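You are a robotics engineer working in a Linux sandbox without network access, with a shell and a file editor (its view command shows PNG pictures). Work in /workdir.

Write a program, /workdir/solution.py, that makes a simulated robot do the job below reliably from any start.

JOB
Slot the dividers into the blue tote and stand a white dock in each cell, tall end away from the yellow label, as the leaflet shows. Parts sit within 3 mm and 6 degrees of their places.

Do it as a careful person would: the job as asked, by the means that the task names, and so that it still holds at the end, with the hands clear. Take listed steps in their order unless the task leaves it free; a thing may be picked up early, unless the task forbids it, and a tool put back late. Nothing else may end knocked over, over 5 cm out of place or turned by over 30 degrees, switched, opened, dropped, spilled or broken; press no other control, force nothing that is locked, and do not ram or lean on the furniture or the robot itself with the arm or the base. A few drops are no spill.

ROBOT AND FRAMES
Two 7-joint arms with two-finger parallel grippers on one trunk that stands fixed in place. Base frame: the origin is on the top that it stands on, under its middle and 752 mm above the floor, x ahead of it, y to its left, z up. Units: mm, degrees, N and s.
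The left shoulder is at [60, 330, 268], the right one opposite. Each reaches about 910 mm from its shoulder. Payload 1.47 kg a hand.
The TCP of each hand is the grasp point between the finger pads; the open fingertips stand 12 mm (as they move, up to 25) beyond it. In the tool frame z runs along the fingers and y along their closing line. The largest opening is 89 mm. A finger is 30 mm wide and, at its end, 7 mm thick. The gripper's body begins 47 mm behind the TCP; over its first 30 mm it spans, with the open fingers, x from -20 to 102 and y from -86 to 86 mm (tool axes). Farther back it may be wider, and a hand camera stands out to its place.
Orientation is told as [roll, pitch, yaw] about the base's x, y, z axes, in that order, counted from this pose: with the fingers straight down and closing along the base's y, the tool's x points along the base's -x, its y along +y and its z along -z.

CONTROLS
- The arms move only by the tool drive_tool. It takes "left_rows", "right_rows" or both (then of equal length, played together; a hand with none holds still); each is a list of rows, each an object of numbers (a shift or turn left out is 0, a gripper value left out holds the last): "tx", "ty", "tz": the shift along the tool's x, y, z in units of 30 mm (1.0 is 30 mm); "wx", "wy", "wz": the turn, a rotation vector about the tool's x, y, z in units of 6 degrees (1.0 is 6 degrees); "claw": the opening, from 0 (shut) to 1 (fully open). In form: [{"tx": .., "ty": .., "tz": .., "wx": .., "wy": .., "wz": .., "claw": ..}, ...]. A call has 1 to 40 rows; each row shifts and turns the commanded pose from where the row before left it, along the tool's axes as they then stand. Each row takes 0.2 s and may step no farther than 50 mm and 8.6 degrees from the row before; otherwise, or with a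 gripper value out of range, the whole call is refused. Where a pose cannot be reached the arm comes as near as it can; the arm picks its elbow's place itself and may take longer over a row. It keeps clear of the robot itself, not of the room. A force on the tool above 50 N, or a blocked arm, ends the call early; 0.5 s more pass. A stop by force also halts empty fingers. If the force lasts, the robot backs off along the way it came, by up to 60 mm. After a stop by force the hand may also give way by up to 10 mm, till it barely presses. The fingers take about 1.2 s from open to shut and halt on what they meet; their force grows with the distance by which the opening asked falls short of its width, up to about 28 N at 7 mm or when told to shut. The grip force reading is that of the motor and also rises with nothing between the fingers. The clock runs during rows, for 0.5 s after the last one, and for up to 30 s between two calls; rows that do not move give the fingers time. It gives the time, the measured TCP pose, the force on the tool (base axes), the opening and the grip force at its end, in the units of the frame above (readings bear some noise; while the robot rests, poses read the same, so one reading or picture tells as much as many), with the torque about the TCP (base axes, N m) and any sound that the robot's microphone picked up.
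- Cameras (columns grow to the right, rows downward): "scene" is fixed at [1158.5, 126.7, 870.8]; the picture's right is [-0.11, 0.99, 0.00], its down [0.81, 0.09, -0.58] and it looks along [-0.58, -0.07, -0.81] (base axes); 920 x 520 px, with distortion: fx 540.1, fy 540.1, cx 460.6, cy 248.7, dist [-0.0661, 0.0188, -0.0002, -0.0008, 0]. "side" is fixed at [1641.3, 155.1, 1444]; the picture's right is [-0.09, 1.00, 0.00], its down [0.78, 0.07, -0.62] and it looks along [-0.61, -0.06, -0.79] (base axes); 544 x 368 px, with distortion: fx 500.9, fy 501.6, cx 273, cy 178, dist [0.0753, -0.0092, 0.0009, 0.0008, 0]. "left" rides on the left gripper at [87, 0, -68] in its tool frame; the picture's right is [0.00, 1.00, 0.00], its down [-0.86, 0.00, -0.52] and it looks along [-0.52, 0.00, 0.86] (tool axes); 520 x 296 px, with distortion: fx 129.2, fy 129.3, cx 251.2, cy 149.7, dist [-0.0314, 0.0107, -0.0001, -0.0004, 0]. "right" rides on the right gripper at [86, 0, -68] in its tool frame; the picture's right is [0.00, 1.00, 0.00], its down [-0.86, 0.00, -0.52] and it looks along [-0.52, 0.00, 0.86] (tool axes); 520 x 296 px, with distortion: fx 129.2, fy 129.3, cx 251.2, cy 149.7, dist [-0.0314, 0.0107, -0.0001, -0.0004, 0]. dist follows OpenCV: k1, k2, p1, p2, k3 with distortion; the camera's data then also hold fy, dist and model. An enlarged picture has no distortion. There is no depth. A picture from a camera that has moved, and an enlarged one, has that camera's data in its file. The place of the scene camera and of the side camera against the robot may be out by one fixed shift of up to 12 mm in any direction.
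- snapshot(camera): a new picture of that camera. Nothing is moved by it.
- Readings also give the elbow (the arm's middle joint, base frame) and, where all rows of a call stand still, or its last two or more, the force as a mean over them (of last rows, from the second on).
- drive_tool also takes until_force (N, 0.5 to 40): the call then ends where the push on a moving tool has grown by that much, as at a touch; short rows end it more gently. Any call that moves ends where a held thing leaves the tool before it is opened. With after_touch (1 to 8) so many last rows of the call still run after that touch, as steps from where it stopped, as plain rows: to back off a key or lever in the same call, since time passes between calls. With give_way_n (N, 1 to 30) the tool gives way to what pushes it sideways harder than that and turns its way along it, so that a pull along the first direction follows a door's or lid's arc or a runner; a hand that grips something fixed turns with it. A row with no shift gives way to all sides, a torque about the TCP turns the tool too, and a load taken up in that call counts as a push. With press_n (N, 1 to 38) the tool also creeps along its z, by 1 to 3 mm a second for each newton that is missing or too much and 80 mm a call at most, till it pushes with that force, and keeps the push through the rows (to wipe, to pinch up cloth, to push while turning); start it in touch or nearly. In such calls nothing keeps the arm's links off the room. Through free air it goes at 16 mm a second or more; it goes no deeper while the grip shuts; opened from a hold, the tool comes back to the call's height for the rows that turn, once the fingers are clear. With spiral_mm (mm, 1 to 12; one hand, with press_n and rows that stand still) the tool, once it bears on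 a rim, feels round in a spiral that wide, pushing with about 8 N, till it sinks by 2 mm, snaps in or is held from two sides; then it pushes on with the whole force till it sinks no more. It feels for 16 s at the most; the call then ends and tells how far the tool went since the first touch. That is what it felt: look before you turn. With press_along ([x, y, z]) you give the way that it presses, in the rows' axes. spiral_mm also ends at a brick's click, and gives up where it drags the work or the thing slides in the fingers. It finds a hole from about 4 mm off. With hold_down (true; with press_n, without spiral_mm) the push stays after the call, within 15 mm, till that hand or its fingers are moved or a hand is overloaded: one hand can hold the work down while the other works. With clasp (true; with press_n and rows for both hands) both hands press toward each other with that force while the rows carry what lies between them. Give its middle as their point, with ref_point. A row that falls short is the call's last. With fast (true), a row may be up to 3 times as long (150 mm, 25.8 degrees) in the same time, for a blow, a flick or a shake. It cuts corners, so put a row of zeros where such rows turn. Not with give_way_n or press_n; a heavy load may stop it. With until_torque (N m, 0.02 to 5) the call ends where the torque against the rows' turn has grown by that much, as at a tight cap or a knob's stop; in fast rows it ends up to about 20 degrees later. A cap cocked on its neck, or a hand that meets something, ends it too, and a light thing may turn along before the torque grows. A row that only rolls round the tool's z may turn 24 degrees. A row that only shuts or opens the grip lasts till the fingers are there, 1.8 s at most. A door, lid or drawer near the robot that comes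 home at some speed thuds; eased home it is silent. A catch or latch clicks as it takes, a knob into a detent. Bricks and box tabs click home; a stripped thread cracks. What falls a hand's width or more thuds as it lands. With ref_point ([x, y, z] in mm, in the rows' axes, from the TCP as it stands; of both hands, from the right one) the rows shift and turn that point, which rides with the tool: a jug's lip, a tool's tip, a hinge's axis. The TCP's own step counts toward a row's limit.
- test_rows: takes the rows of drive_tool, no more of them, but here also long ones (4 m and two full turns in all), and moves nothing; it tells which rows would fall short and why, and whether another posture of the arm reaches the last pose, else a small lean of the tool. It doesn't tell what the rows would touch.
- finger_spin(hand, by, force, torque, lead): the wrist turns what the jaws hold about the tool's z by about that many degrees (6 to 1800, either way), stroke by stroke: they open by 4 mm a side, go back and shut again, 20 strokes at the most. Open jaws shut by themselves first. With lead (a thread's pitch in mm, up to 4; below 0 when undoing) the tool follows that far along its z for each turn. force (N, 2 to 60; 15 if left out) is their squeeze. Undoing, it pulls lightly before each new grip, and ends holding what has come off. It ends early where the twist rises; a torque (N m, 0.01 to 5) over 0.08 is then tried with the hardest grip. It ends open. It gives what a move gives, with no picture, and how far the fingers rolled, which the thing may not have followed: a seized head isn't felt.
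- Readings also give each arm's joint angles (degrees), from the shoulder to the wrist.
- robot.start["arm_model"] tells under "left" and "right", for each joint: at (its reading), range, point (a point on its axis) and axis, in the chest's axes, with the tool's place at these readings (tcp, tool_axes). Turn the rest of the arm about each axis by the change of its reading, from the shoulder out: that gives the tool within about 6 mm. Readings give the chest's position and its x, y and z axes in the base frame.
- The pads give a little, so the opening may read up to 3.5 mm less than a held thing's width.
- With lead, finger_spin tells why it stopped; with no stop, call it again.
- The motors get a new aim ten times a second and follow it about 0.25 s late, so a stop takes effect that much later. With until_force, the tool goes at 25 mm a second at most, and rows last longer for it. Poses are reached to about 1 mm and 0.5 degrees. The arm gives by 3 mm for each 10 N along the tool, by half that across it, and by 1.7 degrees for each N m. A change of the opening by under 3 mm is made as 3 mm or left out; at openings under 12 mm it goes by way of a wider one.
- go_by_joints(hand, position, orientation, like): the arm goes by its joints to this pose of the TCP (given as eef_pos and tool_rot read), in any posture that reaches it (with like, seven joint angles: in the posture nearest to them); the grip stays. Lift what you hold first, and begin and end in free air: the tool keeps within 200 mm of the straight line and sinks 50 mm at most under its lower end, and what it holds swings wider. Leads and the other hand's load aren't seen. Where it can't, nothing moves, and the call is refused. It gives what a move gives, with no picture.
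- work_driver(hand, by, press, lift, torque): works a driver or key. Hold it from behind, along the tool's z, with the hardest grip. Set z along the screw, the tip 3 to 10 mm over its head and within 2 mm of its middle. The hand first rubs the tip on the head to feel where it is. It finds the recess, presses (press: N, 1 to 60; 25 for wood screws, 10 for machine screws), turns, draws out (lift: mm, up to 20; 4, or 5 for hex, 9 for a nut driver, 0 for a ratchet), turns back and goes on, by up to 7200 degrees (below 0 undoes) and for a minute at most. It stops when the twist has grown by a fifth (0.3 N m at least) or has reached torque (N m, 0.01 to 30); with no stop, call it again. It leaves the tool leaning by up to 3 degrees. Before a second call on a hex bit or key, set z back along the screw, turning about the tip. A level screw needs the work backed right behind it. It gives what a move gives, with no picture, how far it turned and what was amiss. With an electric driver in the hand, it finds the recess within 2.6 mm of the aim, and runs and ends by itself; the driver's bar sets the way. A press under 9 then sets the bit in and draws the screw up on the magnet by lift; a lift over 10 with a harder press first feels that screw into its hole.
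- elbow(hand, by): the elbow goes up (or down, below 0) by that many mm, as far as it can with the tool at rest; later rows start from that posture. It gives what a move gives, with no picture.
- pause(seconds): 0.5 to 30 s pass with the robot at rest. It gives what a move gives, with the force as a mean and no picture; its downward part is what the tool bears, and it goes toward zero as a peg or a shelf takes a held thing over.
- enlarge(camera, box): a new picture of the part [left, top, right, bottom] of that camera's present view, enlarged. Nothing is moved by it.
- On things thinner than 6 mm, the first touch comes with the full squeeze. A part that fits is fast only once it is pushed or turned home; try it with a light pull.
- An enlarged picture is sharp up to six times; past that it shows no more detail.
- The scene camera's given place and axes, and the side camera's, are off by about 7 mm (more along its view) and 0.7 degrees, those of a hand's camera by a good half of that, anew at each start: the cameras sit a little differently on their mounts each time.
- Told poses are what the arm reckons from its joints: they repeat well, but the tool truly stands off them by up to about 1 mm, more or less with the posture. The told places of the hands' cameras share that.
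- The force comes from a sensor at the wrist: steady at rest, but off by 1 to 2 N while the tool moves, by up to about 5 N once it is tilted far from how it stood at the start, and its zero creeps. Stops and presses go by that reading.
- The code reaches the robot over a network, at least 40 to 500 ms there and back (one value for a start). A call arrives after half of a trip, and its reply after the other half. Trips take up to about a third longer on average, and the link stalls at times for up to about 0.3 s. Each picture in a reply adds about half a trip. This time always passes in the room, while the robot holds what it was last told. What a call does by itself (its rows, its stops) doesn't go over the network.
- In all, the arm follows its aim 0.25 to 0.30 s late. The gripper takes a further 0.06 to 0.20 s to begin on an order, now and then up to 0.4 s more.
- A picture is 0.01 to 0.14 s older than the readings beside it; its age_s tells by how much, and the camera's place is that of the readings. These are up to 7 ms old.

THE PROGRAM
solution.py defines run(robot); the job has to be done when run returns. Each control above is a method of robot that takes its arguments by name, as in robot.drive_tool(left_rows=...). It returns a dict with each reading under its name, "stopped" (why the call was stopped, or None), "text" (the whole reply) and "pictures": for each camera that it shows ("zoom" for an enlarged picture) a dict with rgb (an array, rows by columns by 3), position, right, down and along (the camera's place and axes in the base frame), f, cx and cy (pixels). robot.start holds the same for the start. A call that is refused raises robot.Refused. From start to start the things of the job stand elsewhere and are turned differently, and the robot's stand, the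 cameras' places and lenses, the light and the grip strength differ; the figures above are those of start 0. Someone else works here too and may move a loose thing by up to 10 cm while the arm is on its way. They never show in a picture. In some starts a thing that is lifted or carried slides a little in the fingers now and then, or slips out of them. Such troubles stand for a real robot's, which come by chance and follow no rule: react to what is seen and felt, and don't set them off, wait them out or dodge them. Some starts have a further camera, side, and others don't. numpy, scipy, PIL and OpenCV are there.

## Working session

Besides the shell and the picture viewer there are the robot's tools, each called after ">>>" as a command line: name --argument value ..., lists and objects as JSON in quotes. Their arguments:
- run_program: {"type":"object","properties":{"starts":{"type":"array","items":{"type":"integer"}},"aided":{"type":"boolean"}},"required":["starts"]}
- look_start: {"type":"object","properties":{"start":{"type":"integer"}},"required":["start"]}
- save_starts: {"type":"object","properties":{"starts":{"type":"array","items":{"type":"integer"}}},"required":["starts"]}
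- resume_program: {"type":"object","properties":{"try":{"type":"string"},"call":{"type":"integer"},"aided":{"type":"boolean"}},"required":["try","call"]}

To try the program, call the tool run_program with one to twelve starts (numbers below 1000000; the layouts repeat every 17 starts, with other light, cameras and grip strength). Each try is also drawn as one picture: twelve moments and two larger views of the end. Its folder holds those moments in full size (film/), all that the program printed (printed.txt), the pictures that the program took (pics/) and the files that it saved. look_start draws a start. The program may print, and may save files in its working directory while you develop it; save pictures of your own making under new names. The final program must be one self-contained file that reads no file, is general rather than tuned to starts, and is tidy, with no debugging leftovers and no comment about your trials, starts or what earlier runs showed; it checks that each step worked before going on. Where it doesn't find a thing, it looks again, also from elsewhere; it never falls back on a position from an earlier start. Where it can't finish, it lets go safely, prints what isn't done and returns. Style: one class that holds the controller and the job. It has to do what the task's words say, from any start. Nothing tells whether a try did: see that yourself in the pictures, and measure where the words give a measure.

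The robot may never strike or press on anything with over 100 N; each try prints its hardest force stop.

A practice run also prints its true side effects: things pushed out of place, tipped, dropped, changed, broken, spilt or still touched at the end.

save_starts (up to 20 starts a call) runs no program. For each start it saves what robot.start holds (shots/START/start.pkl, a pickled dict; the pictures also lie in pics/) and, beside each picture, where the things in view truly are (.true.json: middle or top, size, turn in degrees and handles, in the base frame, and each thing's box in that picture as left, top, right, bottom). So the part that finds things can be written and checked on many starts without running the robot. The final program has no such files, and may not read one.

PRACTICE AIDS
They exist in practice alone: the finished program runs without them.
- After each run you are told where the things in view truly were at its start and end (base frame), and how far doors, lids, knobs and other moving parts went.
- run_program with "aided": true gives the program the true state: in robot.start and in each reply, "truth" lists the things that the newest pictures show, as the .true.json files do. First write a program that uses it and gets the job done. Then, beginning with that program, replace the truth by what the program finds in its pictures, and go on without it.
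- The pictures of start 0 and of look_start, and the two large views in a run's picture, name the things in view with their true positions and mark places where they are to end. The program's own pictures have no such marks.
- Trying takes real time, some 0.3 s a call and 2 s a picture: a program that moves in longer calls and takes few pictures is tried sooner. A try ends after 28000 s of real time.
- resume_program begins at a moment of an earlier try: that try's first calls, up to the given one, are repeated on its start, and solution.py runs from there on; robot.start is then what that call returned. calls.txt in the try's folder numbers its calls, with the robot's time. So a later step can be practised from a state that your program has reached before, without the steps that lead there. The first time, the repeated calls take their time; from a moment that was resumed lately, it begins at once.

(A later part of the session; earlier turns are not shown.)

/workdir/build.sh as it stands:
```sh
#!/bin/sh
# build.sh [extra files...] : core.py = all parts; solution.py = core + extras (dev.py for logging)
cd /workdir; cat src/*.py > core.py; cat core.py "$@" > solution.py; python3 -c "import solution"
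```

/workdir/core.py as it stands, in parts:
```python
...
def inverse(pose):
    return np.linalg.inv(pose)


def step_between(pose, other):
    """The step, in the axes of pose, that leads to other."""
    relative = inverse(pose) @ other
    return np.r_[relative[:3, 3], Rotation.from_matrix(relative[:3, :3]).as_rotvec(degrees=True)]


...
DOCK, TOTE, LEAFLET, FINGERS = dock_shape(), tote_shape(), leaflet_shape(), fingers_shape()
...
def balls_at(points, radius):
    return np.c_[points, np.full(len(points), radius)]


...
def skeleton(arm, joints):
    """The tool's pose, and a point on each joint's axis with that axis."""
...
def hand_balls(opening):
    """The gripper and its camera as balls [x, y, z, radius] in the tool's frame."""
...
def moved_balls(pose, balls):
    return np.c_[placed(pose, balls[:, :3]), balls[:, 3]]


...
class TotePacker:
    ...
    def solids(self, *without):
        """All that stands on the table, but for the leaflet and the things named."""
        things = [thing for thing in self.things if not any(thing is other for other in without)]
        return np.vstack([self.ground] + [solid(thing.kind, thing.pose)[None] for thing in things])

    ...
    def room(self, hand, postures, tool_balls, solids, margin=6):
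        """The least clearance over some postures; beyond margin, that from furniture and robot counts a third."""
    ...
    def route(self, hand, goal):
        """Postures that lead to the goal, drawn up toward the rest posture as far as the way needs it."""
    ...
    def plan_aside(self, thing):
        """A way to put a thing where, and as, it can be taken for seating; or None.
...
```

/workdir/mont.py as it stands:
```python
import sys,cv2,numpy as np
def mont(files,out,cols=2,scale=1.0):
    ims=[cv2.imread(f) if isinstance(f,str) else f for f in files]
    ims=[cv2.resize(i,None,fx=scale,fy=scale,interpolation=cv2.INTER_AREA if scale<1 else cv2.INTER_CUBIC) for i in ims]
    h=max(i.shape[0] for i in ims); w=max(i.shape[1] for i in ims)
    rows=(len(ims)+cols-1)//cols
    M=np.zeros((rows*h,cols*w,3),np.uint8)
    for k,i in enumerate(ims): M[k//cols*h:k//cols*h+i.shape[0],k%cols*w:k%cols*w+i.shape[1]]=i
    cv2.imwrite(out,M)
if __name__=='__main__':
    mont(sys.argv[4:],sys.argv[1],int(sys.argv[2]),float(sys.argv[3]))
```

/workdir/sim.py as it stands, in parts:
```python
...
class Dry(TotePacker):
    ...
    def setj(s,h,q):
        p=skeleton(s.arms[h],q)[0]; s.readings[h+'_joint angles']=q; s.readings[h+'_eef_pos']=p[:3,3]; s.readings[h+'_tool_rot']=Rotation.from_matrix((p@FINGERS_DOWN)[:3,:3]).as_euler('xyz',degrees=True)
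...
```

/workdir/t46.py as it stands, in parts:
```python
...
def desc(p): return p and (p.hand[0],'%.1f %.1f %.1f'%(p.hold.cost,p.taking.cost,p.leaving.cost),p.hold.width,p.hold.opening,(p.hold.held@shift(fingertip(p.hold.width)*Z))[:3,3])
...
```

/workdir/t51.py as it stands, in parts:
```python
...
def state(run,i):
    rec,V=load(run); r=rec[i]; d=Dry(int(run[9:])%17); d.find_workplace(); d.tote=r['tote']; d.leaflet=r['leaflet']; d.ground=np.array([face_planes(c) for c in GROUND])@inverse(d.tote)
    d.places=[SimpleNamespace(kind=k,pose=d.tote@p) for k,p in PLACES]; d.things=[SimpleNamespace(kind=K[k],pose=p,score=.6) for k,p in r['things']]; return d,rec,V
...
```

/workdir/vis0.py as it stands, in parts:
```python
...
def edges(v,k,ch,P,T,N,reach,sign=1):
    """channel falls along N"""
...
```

View /workdir/v/a.png

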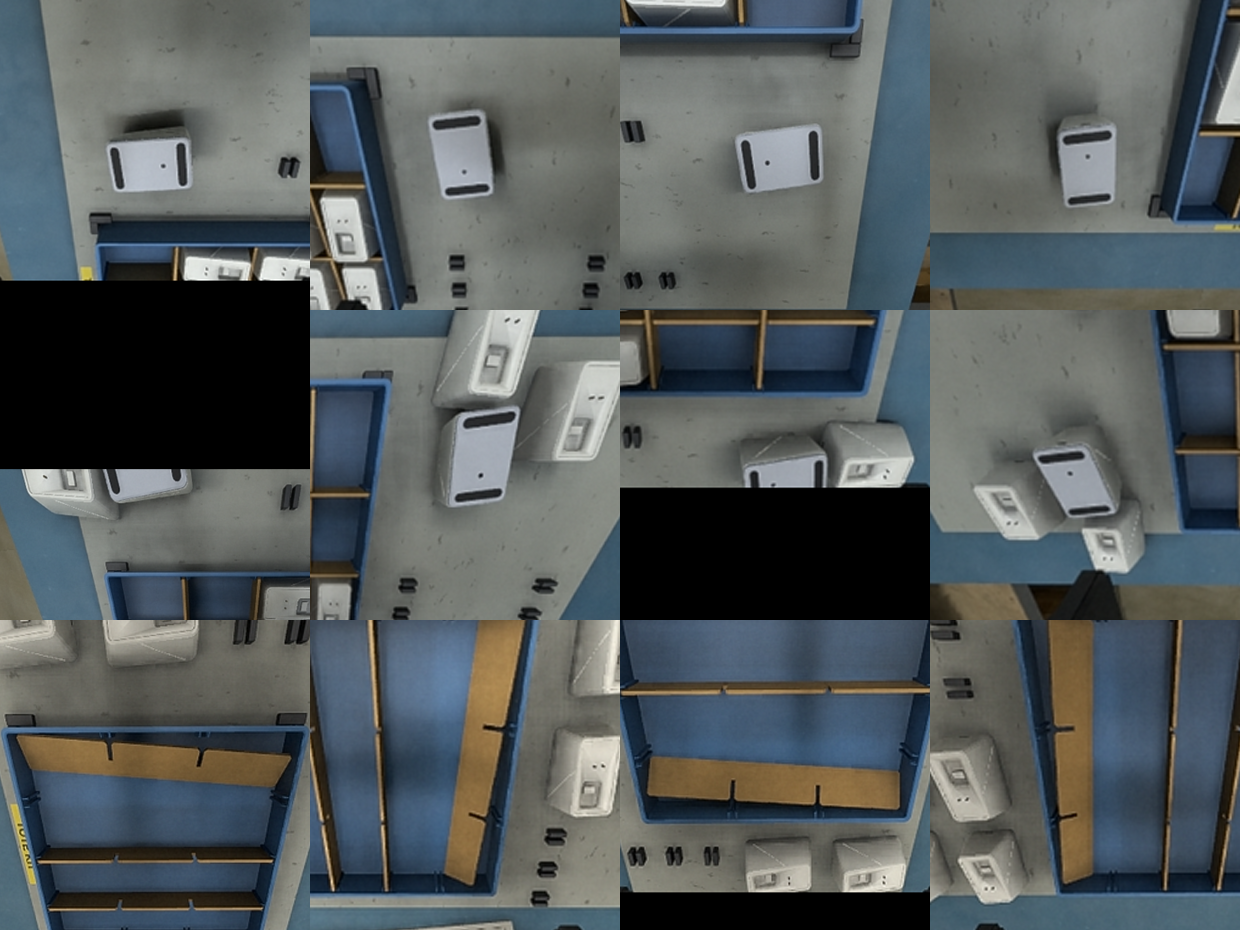

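```bash
cd /workdir && for s in 252 255 256; do echo == $s; grep -B7 -A6 "REFUSED\|fell short" runs/035_start$s/log.txt | grep -v "anchor\|opening" | cut -c1-260; done; echo; grep -B6 -A3 "lower False" runs/035_start255/log.txt | grep -v anchor | head -40 | cut -c1-200
```

```text
== 252
  UNSEATED [-245.    -5.6   18.3    1.9   98.6   -0.8]
PICK 616 dock left cost -7.3 0.0 0.0 [-180.6    8.3   18.3   14.5  -97.8   11.7] -> [-245.   -95.    23.5  180. ] lean 39 w 61 t 1204.2 real 2154 cpu 383 rss 227
  fit 461 pick dock 0.43 alt 0.39 moved [  -0.1   -0.7   -0.6   -0.     0.  -178.9] ERR [ 1.8 -0.3 -1.3] yaw 178.7 tilt 99/99
Setback: a dock stands another way round than it seemed to.
PICK 620 dock left cost -2.3 0.0 0.0 [-179.9    7.8   18.3  127.4   17.7 -109.4] -> [-245.   -95.    23.5    0. ] lean 39 w 61 t 1216.5 real 2171 cpu 387 rss 227
  fit 462 pick dock 0.43 alt 0.38 moved [-0.   3.7  0.7 -2.1  0.  -0.2] ERR [ 2.1 -4.1 -1.3] yaw 179.8 tilt 99/99
REFUSED 629 go_by_joints it found no way there; nothing moved
  fit 464 line_up dock 0.24 moved [-0.2 -3.1  1.4  0.2  1.9  0.2] ERR [ 0.7 -2.8 -0.9] yaw 179.7 tilt 2/5
  fit 465 line_up dock 0.25 moved [-0.2 -3.2  1.3  0.2  2.2  0.2] ERR [ 0.6 -2.8 -0.9] yaw 179.7 tilt 2/5
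  fit 466 line_up dock 0.25 moved [-0.3 -3.   1.2  0.2  2.1  0.2] ERR [ 0.5 -2.6 -1. ] yaw 179.7 tilt 2/5
  fit 468 put dock 0.69 alt 0.18 moved [  -0.8   -1.     0.     0.     0.  -177.7] ERR [ 0.6 -0.  -1.1] yaw 1.8 tilt 0/0
  forget dock [-245.   -95.    23.5   -0.    -0.     0. ]
== 255
  fit 456 line_up dock 0.68 moved [-0.1 -0.1 -0.3 -0.2  0.3 -0.5] ERR [ 0.2 -1.5  0. ] yaw 0.3 tilt 1/1
  fit 457 put dock 0.82 alt 0.40 moved [ 0.4  0.1 -5.  -0.  -0.   1. ] ERR [ 0.9 -1.2 -0.5] yaw 0.1 tilt 0/0
  SEATED [26.1  0.1 27.5 -0.  -0.   1. ]
PICK 734 dock left cost -7.3 0.0 0.0 [-134.9   24.6   18.2    3.7  -98.5    2.1] -> [-170.    -5.    23.5  180. ] lean 39 w 61 t 1159.7 real 1999 cpu 371 rss 227
  fit 459 pick dock 0.61 alt 0.17 moved [ 0.1  0.8  1.1  1.3 -0.  -0.1] ERR [-0.9 -0.  -0.8] yaw 3.0 tilt 99/99
REFUSED 743 go_by_joints it found no way there; nothing moved
  fit 461 line_up dock 0.73 moved [ 0.6 -0.3 -0.1 -0.  -2.  -0. ] ERR [ 0.9  0.2 -0.6] yaw -1.0 tilt 2/1
  fit 462 line_up dock 0.72 moved [-0.1 -0.2  0.  -0.1 -0.1  0. ] ERR [1.1 0.4 0.5] yaw -1.1 tilt 0/2
  stop 757 drive_tool stopped in row 17 (left hand): the force on the tool changed [-0.9 -2.  -0.2]
  fit 463 put dock 0.64 alt 0.21 moved [-0.3 -0.6  0.  -0.  -0.   0.5] ERR [ 1.7  0.3 -0.5] yaw 0.5 tilt 0/0
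  UNSEATED [-169.7   -4.4   23.5   -0.     0.  -179.5]
== 256
  fit 459 line_up dock 0.59 moved [ 0.2 -0.1 -0.5  0.   0.   0. ] ERR [ 1.1 -0.9  1.3] yaw 0.7 tilt 0/1
  fit 460 put dock 0.80 alt 0.36 moved [ 0.5 -0.4 -5.  -0.  -0.   0.5] ERR [ 1.2 -0.4  0.3] yaw -0.0 tilt 0/0
  SEATED [-76.6 -73.8  27.5  -0.   -0.    0.5]
PICK 762 dock right cost 1.4 0.5 0.0 [ 161.6 -147.6   22.3    2.   -19.1  164.7] -> [-170.   -95.    23.5   90. ] lean 44 w 61 t 1360.7 real 2220 cpu 404 rss 226
  fit 462 pick dock 0.71 alt 0.23 moved [ 0.9  1.1 -0.   0.  -0.   0.2] ERR [ 0.  -0.9  0.9] yaw -0.2 tilt 13/14
Setback: the right arm fell short of its goal.
  stop 773 drive_tool stopped in row 3 (right hand): the force on the tool changed [-0.4 -0.1  0.9]
  forget dock [ 160.5 -148.4   22.1    2.   -19.1  164.9]
SURVEY 775 [-81.9 -28.4  98.9] True real 2246
  adopt dock 0.69 [-72.8 -53.7  74.2   6.5  -6.7 109. ] ERR [ 1.  -0.1  1. ] yaw -0.2 tilt 8/8
  LOST 500 []
PICK 792 dock left cost -2.0 0.0 0.3 [-72.8 -53.7  74.2   6.5  -6.7 109. ] -> [-25.7 -73.4  32.5  -0. ] lean 8 w 35 t 1419.3 real 2338 cpu 468 rss 226

  fit 202 pick dock 0.77 alt 0.48 moved [-0.7 -0.2 -0.   0.  -0.   0.3] ERR [ 0.  -1.2 -0.5] yaw 0.6 tilt 0/0
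  opening 37.8
  fit 204 line_up dock 0.16 moved [ 0.4 -2.3  3.7  1.9 -0.1  0.2] ERR [ 2.9 24.7  2.5] yaw 9.1 tilt 2/2
  fit 205 line_up dock 0.16 moved [ 0.5 -2.3  4.1  2.2 -0.1  0.3] ERR [ 2.4 25.1  2.4] yaw 9.2 tilt 2/2
  fit 206 line_up dock 0.16 moved [ 0.4 -2.6  3.6  1.7 -0.1  0.2] ERR [ 3.1 24.8  2.1] yaw 8.6 tilt 2/2
  stop 287 drive_tool stopped in row 9 (left hand): the force on the tool changed  [ 0.2 -0.5  0.2]
  lower False [ 0.1 -0.3 37.9] opening 37.1 [0.  0.1 0. ]
  fit 207 line_up dock 0.30 moved [  0.3 -14.5  -0.5   3.3  -0.1   0. ] ERR [ 2.4 15.2 -6. ] yaw 7.4 tilt 3/13
  fit 208 line_up dock 0.30 moved [  0.4 -14.4  -0.5   3.1  -0.1   0.1] ERR [ 2.4 15.2 -6. ] yaw 7.5 tilt 3/12
  fit 209 line_up dock 0.13 moved [ 0.3  3.   3.1  0.5 -0.1  0.3] ERR [ 2.5 31.9 -2.9] yaw 8.2 tilt 0/12
  stop 305 drive_tool stopped in row 9 (left hand): the force on the tool changed  [-0.6  0.7  1.2]
  lower False [-0.1 -0.4 38.2] opening 37.1 [ 0.2 -0.2  0. ]
  fit 210 line_up dock 0.15 moved [ 1.3  4.2  1.2 -2.6  0.2 -0.2] ERR [ 2.8 33.6 -4.4] yaw 7.2 tilt 2/13
  fit 211 line_up dock 0.12 moved [ 1.2  4.9  0.5 -2.8  0.2 -0.4] ERR [ 3.  34.4 -5.1] yaw 7.0 tilt 3/13
  fit 212 line_up dock 0.30 moved [  0.5 -14.5  -0.3   2.2  -0.    0. ] ERR [ 2.4 15.1 -6.2] yaw 7.9 tilt 2/13
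  stop 323 drive_tool stopped in row 9 (left hand): the force on the tool changed  [ 0.  -0.3 -0.2]
  lower False [ 0.1 -0.5 38.4] opening 37.1 [ 0.1 -0.2 -0.6]
  fit 213 line_up dock 0.27 moved [  0.5 -14.1   1.4   2.4   0.    0.1] ERR [ 3.5 15.8 -5.3] yaw 7.8 tilt 2/16
```

```bash
cd /workdir; ls t*.py | tr '\n' ' '; head -3 t5*.py t6*.py | grep -A1 "==>" | grep -v "^--" | paste - - | cut -c1-160; cat dv.py
```

```text
t1.py t10.py t11.py t12.py t13.py t14.py t15.py t16.py t17.py t18.py t19.py t2.py t20.py t21.py t22.py t23.py t24.py t25.py t26.py t27.py t28.py t29.py t3.py t30.py t31.py t32.py t33.py t34.py t35.py t36.py t37.py t38.py t39.py t4.py t40.py t41.py t42.py t43.py t44.py t45.py t46.py t47.py t5.py t50.py t51.py t52.py t53.py t54.py t55.py t56.py t57.py t58.py t59.py t6.py t60.py t61.py t62.py t63.py t64.py t65.py t7.py t8.py t9.py t9b.py t9c.py tt.py ==> t5.py <==	from t4 import *
==> t50.py <==	from dv import *
==> t51.py <==	from t46 import *
==> t52.py <==	from t51 import *
==> t53.py <==	from t51 import *
==> t54.py <==	from t42 import *
==> t55.py <==	from t42 import *
==> t56.py <==	from t42 import *
==> t57.py <==	from sim import *
==> t58.py <==	"""crops of hunts: python3 t58.py RUN start:rec:u,v ..."""
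==> t59.py <==	from dv import *
==> t6.py <==	from core import *
==> t60.py <==	"""does anchoring survey views on the station help?"""
==> t61.py <==	"""votes of divider candidates"""
==> t62.py <==	from t42 import *
==> t63.py <==	"""divider detection on logged thorough hunts"""
==> t64.py <==	from t51 import *
==> t65.py <==	from t51 import *
"""offline helpers for dev logs"""
from core import *
import pickle,sys,glob,time
from mont import mont
np.set_printoptions(precision=1,suppress=True,linewidth=200)
K={k.name:k for k in (DOCK,LONG,CROSS,TOTE)}
def load(run):
    rec,vs=pickle.load(open(glob.glob(f'runs/{run}/log.pkl')[0],'rb'))
    class V(dict):
        def __missing__(s,i):
            d=vs[i]
            if isinstance(d,int): f=open(f'runs/{run}/views.pkl','rb'); f.seek(d); d=pickle.load(f)
            d=dict(d); d['rgb']=cv2.imdecode(d['rgb'],1).astype(np.float32); d['cache']={}; s[i]=SimpleNamespace(**d); return s[i]
    return rec,V()
def pic(run,name,cam,mount=np.zeros(6)):
    import json
    j=json.load(open(f'runs/{run}/pics/{name}.json')); j['rgb']=cv2.imread(f'runs/{run}/pics/{name}.png')[:,:,::-1]; return make_view(j,cam,mount,NO_BALLS)
def draw(v,items=(),sc=1,gamma=0.8):
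    im=cv2.resize((255*(v.rgb[:,:,::-1]/255)**gamma).astype(np.uint8),None,fx=sc,fy=sc,interpolation=cv2.INTER_CUBIC)
    for kind,pose,solids,col in items:
        for p in outline(kind,pose,v,solids).pixels: cv2.circle(im,tuple(int(x) for x in ((p+.5)*sc-.5).round()),1,col,-1)
    return im
def show(rec,V,ids,cols=3,w=520,out='v/a.png',only=None):
    ims=[]
    for i in ids:
        r=rec[i]
        for k in r['views'][:only]: ims.append(draw(V[k],[(K[r['kind']],r['out'],r['solids'],(0,0,255))],w/V[k].rgb.shape[1])[:int(w*.6)])
    mont(ims,out,cols,1)
def true_tote(rec):
    T=np.array([t['centre'] for t in rec[0]['truth'] if 'divider' in t['name']]); A=np.array([[-240,64],[-240,102],[-240,140],[240,64],[240,102.]])
    a,b=(A-A.mean(0))@[1,1j],(T[:,:2]-T[:,:2].mean(0))@[1,1j]; F=turn(Z,np.degrees(np.angle((b*a.conj()).sum()))); F[:3,3]=T.mean(0)-F[:3,:3]@np.r_[A.mean(0),17]; return F
def names(run,suffix):
    import os
    return sorted((n[:-4] for n in os.listdir(f'runs/{run}/pics') if n.endswith(suffix+'.png')),key=lambda n:int(n.split('_')[0]))
def runs(prefix): return sorted((p[5:] for p in glob.glob(f'runs/{prefix}_*') if glob.glob(p+'/log.pkl')),key=lambda p:int(p.split('start')[1]))
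def crop(v,point,items=(),size=70,px=210):
    c=project(v,np.array(point)); r=size*v.focal[0]/((point-v.pose[:3,3])@v.pose[:3,2]); k=px/2/r
    w=SimpleNamespace(**vars(v)); w.rgb=np.clip(cv2.warpAffine(v.rgb,np.array([[k,0,px/2-k*c[0]],[0,k,px/2-k*c[1]]]),(px,px),flags=cv2.INTER_CUBIC),0,255); w.focal=v.focal*k; w.centre=(v.centre-c)*k+px/2
    return draw(w,items,gamma=1)
def restore(r):
    """a TotePacker shell in the state of a 'hunt' record"""
    d=TotePacker.__new__(TotePacker); d.tote=r['tote']; d.leaflet=r['leaflet']; d.ground=np.array([face_planes(c) for c in GROUND])@inverse(d.tote)
    d.places=[SimpleNamespace(kind=k,pose=d.tote@p) for k,p in PLACES]; d.things=[SimpleNamespace(kind=K[k],pose=p,score=.6) for k,p in r['things']]; return d
if __name__=='__main__':
    rec,V=load(sys.argv[1]); show(rec,V,[int(i) for i in sys.argv[3:]],int(sys.argv[2]))
def final_tote(T,F):
    """frame from the five seated dividers"""
    P=[]
    for t in T:
        if 'divider' in t['name']:
            q=(inverse(F)@np.r_[t['centre'],1])[:3]; pl=min((p[:3,3] for k,p in PLACES if k.name in t['name']),key=lambda p:np.linalg.norm(p-q))
            if np.linalg.norm(pl-q)<5: P.append(q-pl)
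    return F@shift(np.mean(P,0)) if len(P)==5 else None
```

```bash
cd /workdir; sed -n 768,778p runs/035_start256/calls.txt | cut -c1-420; cat t51.py t46.py t42.py t63.py t55.py
```

```text
768 1380.9 s drive_tool
769 1382.8 s drive_tool
770 1386.3 s drive_tool
771 1389.1 s go_by_joints
772 1390.1 s go_by_joints
773 1391.3 s drive_tool
774 1392.6 s drive_tool
775 1396.1 s drive_tool
776 1397.7 s go_by_joints
777 1399.5 s go_by_joints
778 1402.4 s go_by_joints
from t46 import *
def state(run,i):
    rec,V=load(run); r=rec[i]; d=Dry(int(run[9:])%17); d.find_workplace(); d.tote=r['tote']; d.leaflet=r['leaflet']; d.ground=np.array([face_planes(c) for c in GROUND])@inverse(d.tote)
    d.places=[SimpleNamespace(kind=k,pose=d.tote@p) for k,p in PLACES]; d.things=[SimpleNamespace(kind=K[k],pose=p,score=.6) for k,p in r['things']]; return d,rec,V
if __name__=='__main__':
    d,rec,V=state('031_start229',148); th=d.things[-1]; print(step_between(d.tote,th.pose)); p=d.plan_seating(th,d.open_places()[0]); print(desc(p))
    st=th.pose@p.hold.start; q=solve(d.arms[p.hand],st,p.taking.behind); print(q, step_between(d.tote,st@FINGERS_DOWN)); up,lo=arm_balls(d.arms[p.hand],q,hand_balls(p.hold.opening)); c=clearances(lo,d.solids(th)); i,j=np.unravel_index(c.argmin(),c.shape); print(c.min(),i,len(lo),j,len(GROUND))
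    o=HANDS[p.hand=='left']; rest=d.body({o:d.rests[o]}); print((cdist(lo[:, :3], rest[:, :3]) - lo[:, 3:] - rest[:, 3]).min(), clearances(np.vstack([up,lo]),d.furniture()).min())
    for t in d.things: print(t.kind.name,step_between(d.tote,t.pose)[[0,1,2,5]],end='; ')
    print([step_between(d.tote,shift(a.points[0]))[:3] for a in d.arms.values()])
    mont([draw(V[k],(),1) for k in rec[149]['views']+rec[148]['views'][:3]],'v/a.png',2,1)
from sim import *
def setup(n,seated):
    d=Dry(n%17); d.find_workplace(); d.find_parts(); N=lambda k,p: SimpleNamespace(kind=k,pose=p,score=1)
    for pl in d.places[:seated]:
        t=min((t for t in d.things if t.kind is pl.kind and not d.seated(t)),key=lambda t:t.pose[0,3]); t.pose=pl.pose
    return d
def desc(p): return p and (p.hand[0],'%.1f %.1f %.1f'%(p.hold.cost,p.taking.cost,p.leaving.cost),p.hold.width,p.hold.opening,(p.hold.held@shift(fingertip(p.hold.width)*Z))[:3,3])
if __name__=='__main__':
    d=setup(216,10); th=next(t for t in d.things if not d.seated(t)); th.pose=d.tote@motion([-34.7,-78.2,48.3,47.2,107.1,-93.]); print((inverse(d.tote)@th.pose)[:3,:3].round(2))
    for h in moving_grasps(DOCK,th.pose):
        p=th.pose@h.start
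        if p[2,2]<-.45 and h.start[0,1]+h.start[1,1]>0: print(h.width,h.start[:3,2].round(2),'%.2f'%p[2,2],[clearances(moved_balls(p,hand_balls(min(o,WIDEST))),d.solids(th)).min().round(1) for o in (h.opening,h.width)],[bool(d.approach(x,th,p,h.opening,h.width)) for x in HANDS])
    print(desc(d.plan_aside(th)))
from dv import *
def shell(run,r):
    d=restore(r); d.lenses={}
    for c in ('left','right','scene','side'):
        n=names(run,'_'+c)
        if n: d.lenses[c]=pic(run,n[0],c)
    return d
if __name__=='__main__':
    run='023_start211'; rec,V=load(run); r=rec[279]; views=[V[k] for k in r['views']]; d=shell(run,r)
    for t in d.things:
        if t.kind is not DOCK: print(t.kind.name,step_between(d.tote,t.pose))
    dup=d.things.pop(); print(d.credible(dup,views))
    others = np.array([solid(o.kind, o.pose) for o in d.things if o.kind is not DOCK]); points=placed(dup.pose, box(np.linspace(-90, 90, 12), (0,), (-6, 6)))
    for v in views: print(v.camera,in_sight(v, points, d.solids()[len(LEVELS):]).sum(), (in_sight(v, points, d.solids()[len(LEVELS):])&in_sight(v, points, others, 1000)).sum())
    run='023_start208'; rec,V=load(run)
    for i in (271,303):
        r=rec[i]; views=[V[k] for k in r['views']]; d=shell(run,r); t=r['lost'][0]; b=d.fit(DOCK,shift(t['centre'])@turn(Z,t['yaw']),[2,2,2,2,2,2],views); print(b.score,step_between(d.tote,b.pose))
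        cl=clearances(balls_at(placed(b.pose, 0.8 * DOCK.edges[:, 0]), 1), np.vstack([d.solids(),d.furniture()])).min(0); print([(k,round(x,1),d.things[k-17].kind.name,step_between(d.tote,d.things[k-17].pose)) for k,x in enumerate(cl) if x<1])
"""divider detection on logged thorough hunts"""
from t42 import *
from multiprocessing import Pool
def job(run):
    rec,V=load(run); c=0; seen=[]
    for i,r in enumerate(rec):
        if r['who']!='hunt' or not r['fallen']: continue
        j=max(k for k in range(i) if rec[k]['who']!='survey'); C=[q for q in rec[j+1:i] if 'div' in q['kind'] and q['spread'][0]==4]
        if not C: continue
        d=shell(run,r); d.things=[t for t in d.things if not any(np.allclose(t.pose,q['out']) for q in C)]
        T=[t for t in r['truth'] if 'div' in t['name'] and all(np.linalg.norm(t['centre']-o.pose[:3,3])>8 for o in d.things if o.kind is not DOCK) and np.linalg.norm((t['centre']-r['point'])[:2])<190]
        if len(T)!=1 or any(np.linalg.norm(np.array(T[0]['centre'])-s)<15 for s in seen): continue
        t=T[0]; seen.append(t['centre']); views=[V[k] for k in r['views']]; kind=LONG if 'long' in t['name'] else CROSS; t0=time.time()
        for v in views[:4]: d.anchor(v,STATION,d.tote,[1.5,1.5,1.5,.3,.3,.3])
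        f=d.detect(kind,shift([*r['point'][:2], d.tote[2, 3]]) @ turn(Z, d.heading()),views,True); b=max(f,key=lambda x:x.score,default=None)
        old=max([q['score'] for q in C if np.linalg.norm(t['centre']-q['out'][:3,3])<6]+[0]); e=b and np.linalg.norm(b.pose[:3,3]-t['centre']); tl=b and np.degrees(np.arccos(np.clip(b.pose[2,2]*(1 if kind is LONG else -1),-1,1)))
        print('ok' if b and e<4 and abs(tl-t['tilt'])<8 and old>PLAIN else f"{run} {i} {step_between(d.tote,shift(t['centre']))[:3]} tilt {t['tilt']} old {old:.2f} new {b and '%.2f err %.1f tilt %.0f'%(b.score,e,tl)} {time.time()-t0:.0f}s",flush=True); V.clear()
with Pool(2) as p: p.map(job,sum((runs(x) for x in sys.argv[1:]),[]),1)
from t42 import *
from t51 import state
from t46 import desc
run='031_start228'; rec,V=load(run); r=rec[404]; views=[V[k] for k in r['views']]; d=shell(run,r); frame=shift([*r['point'][:2], d.tote[2, 3]]) @ turn(Z, d.heading())
d.take_stock(DOCK,frame,views,True); print(d.missing(DOCK)); 
for t in d.things:
    if t.kind is DOCK and apart(t.pose,frame)[0]<200: print('%.2f'%t.score,step_between(d.tote,t.pose))
e,_,_=state(run,404); e.things=d.things; p=e.plan_next(e.open_places()[0]); print(desc(p),step_between(d.tote,p.thing.pose)); th=d.things[-1]; e.things=[t for t in e.things if e.seated(t) or t is th]
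for _ in range(4):
    t=time.time(); p=e.plan_seating(th,e.open_places()[0]) or e.plan_aside(th); print(run,desc(p),p and step_between(d.tote,p.target)[:3],p and (inverse(d.tote)@p.target)[:3,2],'%.0fs'%(time.time()-t))
    if not p or p.target[2,2]>.9: break
    th.pose=p.target
```

```bash
cd /workdir && cat > solution.py <<'E'
def run(robot):
    print(robot.start['text'][:900]); print(robot.start['stopped'])
    print(robot.pause(seconds=1)['text'][:700])
E
```

```text
(no output)
```

>>> resume_program --try "035_start256" --call 772

```text
start 256: the program ran to its end; ended at 1392 s after 1 calls; force stops 0; side effects: tt dock6 is still touched; picture: runs/036_start256/film.png
truly, at the start (base frame, mm): long divider middle [313.0, 102.0, 19.0], turned 44.0 degrees; long divider middle [287.0, 129.0, 19.0], turned 44.0 degrees; long divider middle [260.0, 156.0, 19.0], turned 44.0 degrees; cross divider middle [657.0, 437.0, 19.0], turned 44.0 degrees; cross divider middle [631.0, 464.0, 19.0], turned 44.0 degrees; white charging dock middle [474.0, 41.0, 26.0], turned 49.0 degrees; white charging dock middle [417.0, -15.0, 26.0], turned 44.0 degrees; white charging dock middle [386.0, -89.0, 26.0], turned 91.0 degrees; white charging dock middle [413.0, 104.0, 26.0], turned 48.0 degrees; white charging dock middle [358.0, 51.0, 26.0], turned 46.0 degrees; white charging dock middle [303.0, -3.0, 26.0], turned 42.0 degrees; white charging dock middle [748.0, 231.0, 24.0], turned -149.0 degrees; white charging dock middle [768.0, 327.0, 26.0], turned 47.0 degrees; white charging dock middle [814.0, 416.0, 26.0], turned -58.0 degrees; white charging dock middle [676.0, 298.0, 26.0], turned 129.0 degrees; white charging dock middle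 [707.0, 390.0, 26.0], turned 42.0 degrees
truly, at the end (base frame, mm): long divider middle [493.0, 186.0, 23.0], turned 134.0 degrees; long divider middle [530.0, 222.0, 23.0], turned 134.0 degrees; long divider middle [567.0, 258.0, 23.0], turned 134.0 degrees; cross divider middle [556.0, 196.0, 23.0], turned 44.0 degrees; cross divider middle [505.0, 248.0, 23.0], turned 44.0 degrees; white charging dock middle [475.0, 169.0, 30.0], turned 44.0 degrees; white charging dock middle [535.0, 330.0, 30.0], turned 45.0 degrees; white charging dock middle [527.0, 116.0, 30.0], turned 45.0 degrees; white charging dock middle [497.0, 292.0, 30.0], turned 44.0 degrees; white charging dock middle [460.0, 257.0, 30.0], turned 44.0 degrees; white charging dock middle [423.0, 221.0, 30.0], turned 44.0 degrees; white charging dock middle [509.0, 137.0, 77.0], turned 155.0 degrees; white charging dock middle [768.0, 327.0, 26.0], turned 47.0 degrees; white charging dock middle [814.0, 416.0, 26.0], turned -58.0 degrees; white charging dock middle [510.0, 205.0, 30.0], turned 44.0 degrees; white charging dock middle [584.0, 277.0, 30.0], turned 44.0 degrees
t: 1390.1
left_eef_pos: [283.5, 276.5, 518.1]
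left_tool_rot: [-0.1, 0.1, -103.6]
left_wrist_force: [0.1, -0.1, 0.2]
left_wrist_torque: [0.0, 0.0, 0.02]
left_opening: 42.4
left_finger_force: 0.1
left_joint angles: [14.8, -33.3, -0.6, 96.6, -0.4, 116.8, 90.5]
left_elbow: [-53.0, 359.9, 542.0]
right_eef_pos: [491.7, 145.2, 101.8]
right_tool_rot: [4.6, 32.3, 157.4]
right_wrist_force: [-4.5, -1.5, 20.1]
right_wrist_torque: [-0.33, 0.0, -0.1]
right_opening: 61.1
right_finger_force: 28.2
right_joint angles: [54.4, 41.4, 4.5, 83.0, -41.2, 62.2, 103.7]
right_elbow: [192.0, -137.9, 453.1]
chest position: [-0.2, 0.0, 268.0]
chest axes: [[1.0, 0.0, 0.0003], [0.0, 1.0, 0.0001], [-0.0003, -0.0001, 1.0]]
None
t: 1391.8
left_eef_pos: [283.5, 276.6, 518.1]
left_tool_rot: [-0.1, 0.0, -103.6]
left_wrist_force: [-0.1, -0.2, 0.2]
left_mean force: [-0.02, -0.21, 0.22]
left_wrist_torque: [0.0, -0.03, 0.01]
left_opening: 42.4
left_finger_force: 0.0
left_joint angles: [14.8, -33.2, -0.7, 96.6, -0.4, 116.8, 90.5]
left_elbow: [-53.0, 359.9, 542.0]
right_eef_pos: [492.0, 145.6, 101.7]
right_tool_rot: [4.7, 32.6, 157.5]
right_wrist_force: [-3.5, -0.5, 19.6]
right_mean force: [-4.07, -0.94, 19.95]
right_wrist_torque: [-0.34, -0.03, -0.05]
right_opening: 61.1
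right_finger_force: 28.3
right_joint angles: [54.5, 41.5, 4.4, 83.0, -41.4, 62.2, 103.7]
right_elbow: [192.0, -137.9, 453.1]
chest position: [-0.2, 0.0, 26
```

```bash
cd /workdir && ./build.sh dev.py && cat > t66.py <<'E'
from t51 import *
d,rec,V=state('035_start256',500); d.things=[SimpleNamespace(kind=K[k],pose=p,score=s) for k,p,s in rec[500]['before']]
th=SimpleNamespace(kind=DOCK,pose=rec[462]['pose'],score=.7); d.things.append(th)
for t in d.things[5:]: print(step_between(d.tote,t.pose)[[0,1,2,5]],end='; ')
p=d.plan_aside(th); print(desc(p),step_between(d.tote,p.target))
d.setj(p.hand,p.taking.above); d.readings[p.hand+'_opening']=61; p.grip=p.hold.held; d.load=p
R=d.route(p.hand,p.leaving.above); print(p.taking.above)
outer = balls_at(th.kind.edges[::3, 0], 0); balls=np.vstack([hand_balls(61), moved_balls(inverse(p.grip), outer)])
print('ends',d.room(p.hand,[p.taking.above],balls,d.solids(th)),d.room(p.hand,[p.leaving.above],balls,d.solids(th)))
for q in R: T=skeleton(d.arms[p.hand],q)[0]; print(q,T[:3,3],step_between(d.tote,T@inverse(p.grip)),d.room(p.hand,[q],balls,d.solids(th)))
q=np.array([54.4, 41.4, 4.5, 83.0, -41.2, 62.2, 103.7]); T=skeleton(d.arms[p.hand],q)[0];print(T[:3,3],step_between(d.tote,T@inverse(p.grip)),d.room(p.hand,[q],balls,d.solids(th)))
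E
python3 t66.py
```

```text
[ -2.2 -37.4  21.   -0.1]; [26.5 -0.2 27.5 -1.2]; [ 338.   -59.7   24.3 -101.7]; [76.6  1.3 27.5 -0.9]; [-25.8   0.7  27.5  -0.6]; [243.6 -92.   23.6   2.8]; [-0.5 -1.8 20.9 89.9]; [ -1.8  35.9  21.  180. ]; [-76.6 -73.8  27.5   0.5]; [79.4 73.4 27.5  1.3]; [-76.4   0.2  27.5   0. ]; [ 161.6 -147.6   22.3  164.7]; ('r', '1.4 0.5 0.0', 61, 87, array([ 8.7, -0.9, 10.4])) [-170.   -95.    23.5   -0.     0.    90. ]
[ 27.3  76.2  31.3  38.  -36.9  27.7  25.4]
ends 8 8
[ 27.3  67.5  28.8  42.7 -34.   34.9  25.4] [722.4 207.3 171.8] [ 147.  -147.5  142.     6.8  -15.5  164.5] 8
[ 59.1  26.9   0.6  97.8 -42.5  75.6 129.1] [452.7  47.6 163.7] [-179.7  -93.2  135.1   -0.2   -3.4   85.7] 8
[ 59.1  32.1   0.7  97.9 -46.2  72.  129.1] [459.6  53.3 119.2] [-170.   -95.    91.5    0.    -0.    90. ] 8
[492.2 145.4 101.9] [-78.  -45.9  69.8  14.6  -4.7 109.5] -2.8709328854995704
```

```bash
cd /workdir && cat > solution.py <<'E'
def run(robot):
    print({k:v for k,v in robot.start.items() if k.startswith('right_')}, robot.start['stopped'])
E
```

```text
(no output)
```

>>> resume_program --try "035_start256" --call 770

```text
start 256: the program ran to its end; ended at 1386 s after 0 calls; force stops 0; side effects: tt dock6 is still touched; picture: runs/037_start256/film.png
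truly, at the start (base frame, mm): long divider middle [313.0, 102.0, 19.0], turned 44.0 degrees; long divider middle [287.0, 129.0, 19.0], turned 44.0 degrees; long divider middle [260.0, 156.0, 19.0], turned 44.0 degrees; cross divider middle [657.0, 437.0, 19.0], turned 44.0 degrees; cross divider middle [631.0, 464.0, 19.0], turned 44.0 degrees; white charging dock middle [474.0, 41.0, 26.0], turned 49.0 degrees; white charging dock middle [417.0, -15.0, 26.0], turned 44.0 degrees; white charging dock middle [386.0, -89.0, 26.0], turned 91.0 degrees; white charging dock middle [413.0, 104.0, 26.0], turned 48.0 degrees; white charging dock middle [358.0, 51.0, 26.0], turned 46.0 degrees; white charging dock middle [303.0, -3.0, 26.0], turned 42.0 degrees; white charging dock middle [748.0, 231.0, 24.0], turned -149.0 degrees; white charging dock middle [768.0, 327.0, 26.0], turned 47.0 degrees; white charging dock middle [814.0, 416.0, 26.0], turned -58.0 degrees; white charging dock middle [676.0, 298.0, 26.0], turned 129.0 degrees; white charging dock middle [707.0, 390.0, 26.0], turned 42.0 degrees
truly, at the end (base frame, mm): long divider middle [493.0, 186.0, 23.0], turned 134.0 degrees; long divider middle [530.0, 222.0, 23.0], turned 134.0 degrees; long divider middle [566.0, 258.0, 23.0], turned 134.0 degrees; cross divider middle [556.0, 196.0, 23.0], turned 44.0 degrees; cross divider middle [504.0, 248.0, 23.0], turned 44.0 degrees; white charging dock middle [474.0, 169.0, 30.0], turned 44.0 degrees; white charging dock middle [535.0, 330.0, 30.0], turned 45.0 degrees; white charging dock middle [526.0, 116.0, 30.0], turned 45.0 degrees; white charging dock middle [497.0, 292.0, 30.0], turned 44.0 degrees; white charging dock middle [459.0, 257.0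, 30.0], turned 44.0 degrees; white charging dock middle [423.0, 221.0, 30.0], turned 44.0 degrees; white charging dock middle [749.0, 232.0, 93.0], turned -150.0 degrees; white charging dock middle [768.0, 327.0, 26.0], turned 47.0 degrees; white charging dock middle [814.0, 416.0, 26.0], turned -58.0 degrees; white charging dock middle [510.0, 205.0, 30.0], turned 44.0 degrees; white charging dock middle [584.0, 277.0, 30.0], turned 44.0 degrees
{'right_eef_pos': [733.0, 215.3, 118.2], 'right_tool_rot': [-17.1, 40.8, -161.4], 'right_wrist_force': [0.4, -0.3, -0.7], 'right_wrist_torque': [0.02, 0.01, 0.04], 'right_opening': 61.1, 'right_finger_force': 27.9, 'right_joint angles': [28.1, 76.0, 28.9, 37.8, -33.6, 27.1, 24.1], 'right_elbow': [309.0, -168.9, 294.1]} None
```

```bash
cd /workdir && ./build.sh dev.py && cat >> t66.py <<'E'
print('----')
q0=np.array([28.1, 76.0, 28.9, 37.8, -33.6, 27.1, 24.1]); d.setj('right',q0); R=d.route('right',p.leaving.above); print(np.array(R))
print([round(d.room('right',[q],balls,d.solids(th)),1) for q in np.linspace(q0,p.leaving.above,17)])
for q in np.linspace(R[0],R[1],9): print(q,skeleton(d.arms['right'],q)[0][:3,3],round(d.room('right',[q],balls,d.solids(th)),1))
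for q in np.linspace(q0,p.leaving.above,9): print(q,skeleton(d.arms['right'],q)[0][:3,3])
print(d.rests)
E
python3 t66.py | sed -n '/----/,$p'; grep -n "LEAFLET\|now\|TOTE" runs/035_start256/log.txt | cut -c1-200
```

```text
----
[[ 28.1  67.3  26.6  42.5 -30.9  34.3  24.1]
 [ 59.1  26.9   0.6  97.8 -42.5  75.6 129.1]
 [ 59.1  32.1   0.7  97.9 -46.2  72.  129.1]]
[8, 8, 8, np.float64(2.7), np.float64(1.2), np.float64(-5.6), np.float64(-11.9), np.float64(-15.2), np.float64(-11.7), np.float64(-13.5), np.float64(-15.1), np.float64(-13.7), np.float64(-15.5), np.float64(-11.0), np.float64(-0.1), 8, 8]
[ 28.1  67.3  26.6  42.5 -30.9  34.3  24.1] [722.7 208.3 172. ] 8
[ 32.   62.2  23.3  49.4 -32.4  39.4  37.2] [670.8 226.9 156.6] 8
[ 35.9  57.2  20.1  56.3 -33.8  44.6  50.3] [624.1 229.8 143.8] 8
[ 39.7  52.1  16.9  63.2 -35.3  49.8  63.5] [583.3 219.3 135. ] 8
[ 43.6  47.1  13.6  70.1 -36.7  54.9  76.6] [548.6 198.  131.1] 8
[ 47.5  42.   10.4  77.1 -38.2  60.1  89.7] [519.4 168.2 132.5] 8
[ 51.4  37.    7.1  84.  -39.6  65.3 102.8] [494.5 132.2 138.9] 8
[ 55.2  31.9   3.9  90.9 -41.1  70.4 116. ] [472.7  91.5 149.7] 8
[ 59.1  26.9   0.6  97.8 -42.5  75.6 129.1] [452.7  47.6 163.7] 8
[ 28.1  76.   28.9  37.8 -33.6  27.1  24.1] [732.7 216.4 119. ]
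[ 32.   70.5  25.4  45.3 -35.2  32.7  37.2] [675.9 243.4 102.9]
[ 35.9  65.   21.9  52.8 -36.8  38.3  50.3] [624.9 250.9  88.7]
[ 39.7  59.5  18.3  60.3 -38.3  43.9  63.5] [581.4 241.9  78.7]
[ 43.6  54.1  14.8  67.8 -39.9  49.6  76.6] [545.9 219.6  74.3]
[ 47.5  48.6  11.3  75.3 -41.5  55.2  89.7] [517.7 187.1  76.5]
[ 51.4  43.1   7.8  82.9 -43.1  60.8 102.8] [495.1 147.1  85.2]
[ 55.2  37.6   4.2  90.4 -44.7  66.4 116. ] [476.4 101.9  99.9]
[ 59.1  32.1   0.7  97.9 -46.2  72.  129.1] [459.6  53.3 119.2]
{'left': array([ 13. , -33.4,   0. ,  96.6,  -0. , 116.7,  90. ]), 'right': array([ 50.9, -33.3,   0. ,  96.6,  -0. , 116.7,  90. ])}
7:TOTE [530.2 222.9   2.8  -0.   -0.   44.5] leaflet [ 26.1 208.4  -9.    0.   -0.    4.7] {'scene': array([-5.2,  7.9, 10.8, -0.7,  0.4,  0.2]), 'right': array([ 2.8, -0.9, -0.5,  0. , -0. , -0. ]), 
271:LEAFLET 819 [ 26.1 208.4  -9.    0.   -0.    4.7] -> [155.6 219.1  -9.    0.   -0.    4.7]
272:  now 834 [155.4 222.6  -9.   -0.    0.    4.9]
299:LEAFLET 916 [155.4 222.6  -9.   -0.    0.    4.9] -> [ 26.1 208.4  -9.    0.   -0.    4.7]
300:  now 933 [ 27.5 210.2  -9.   -0.   -0.    5.2]
```

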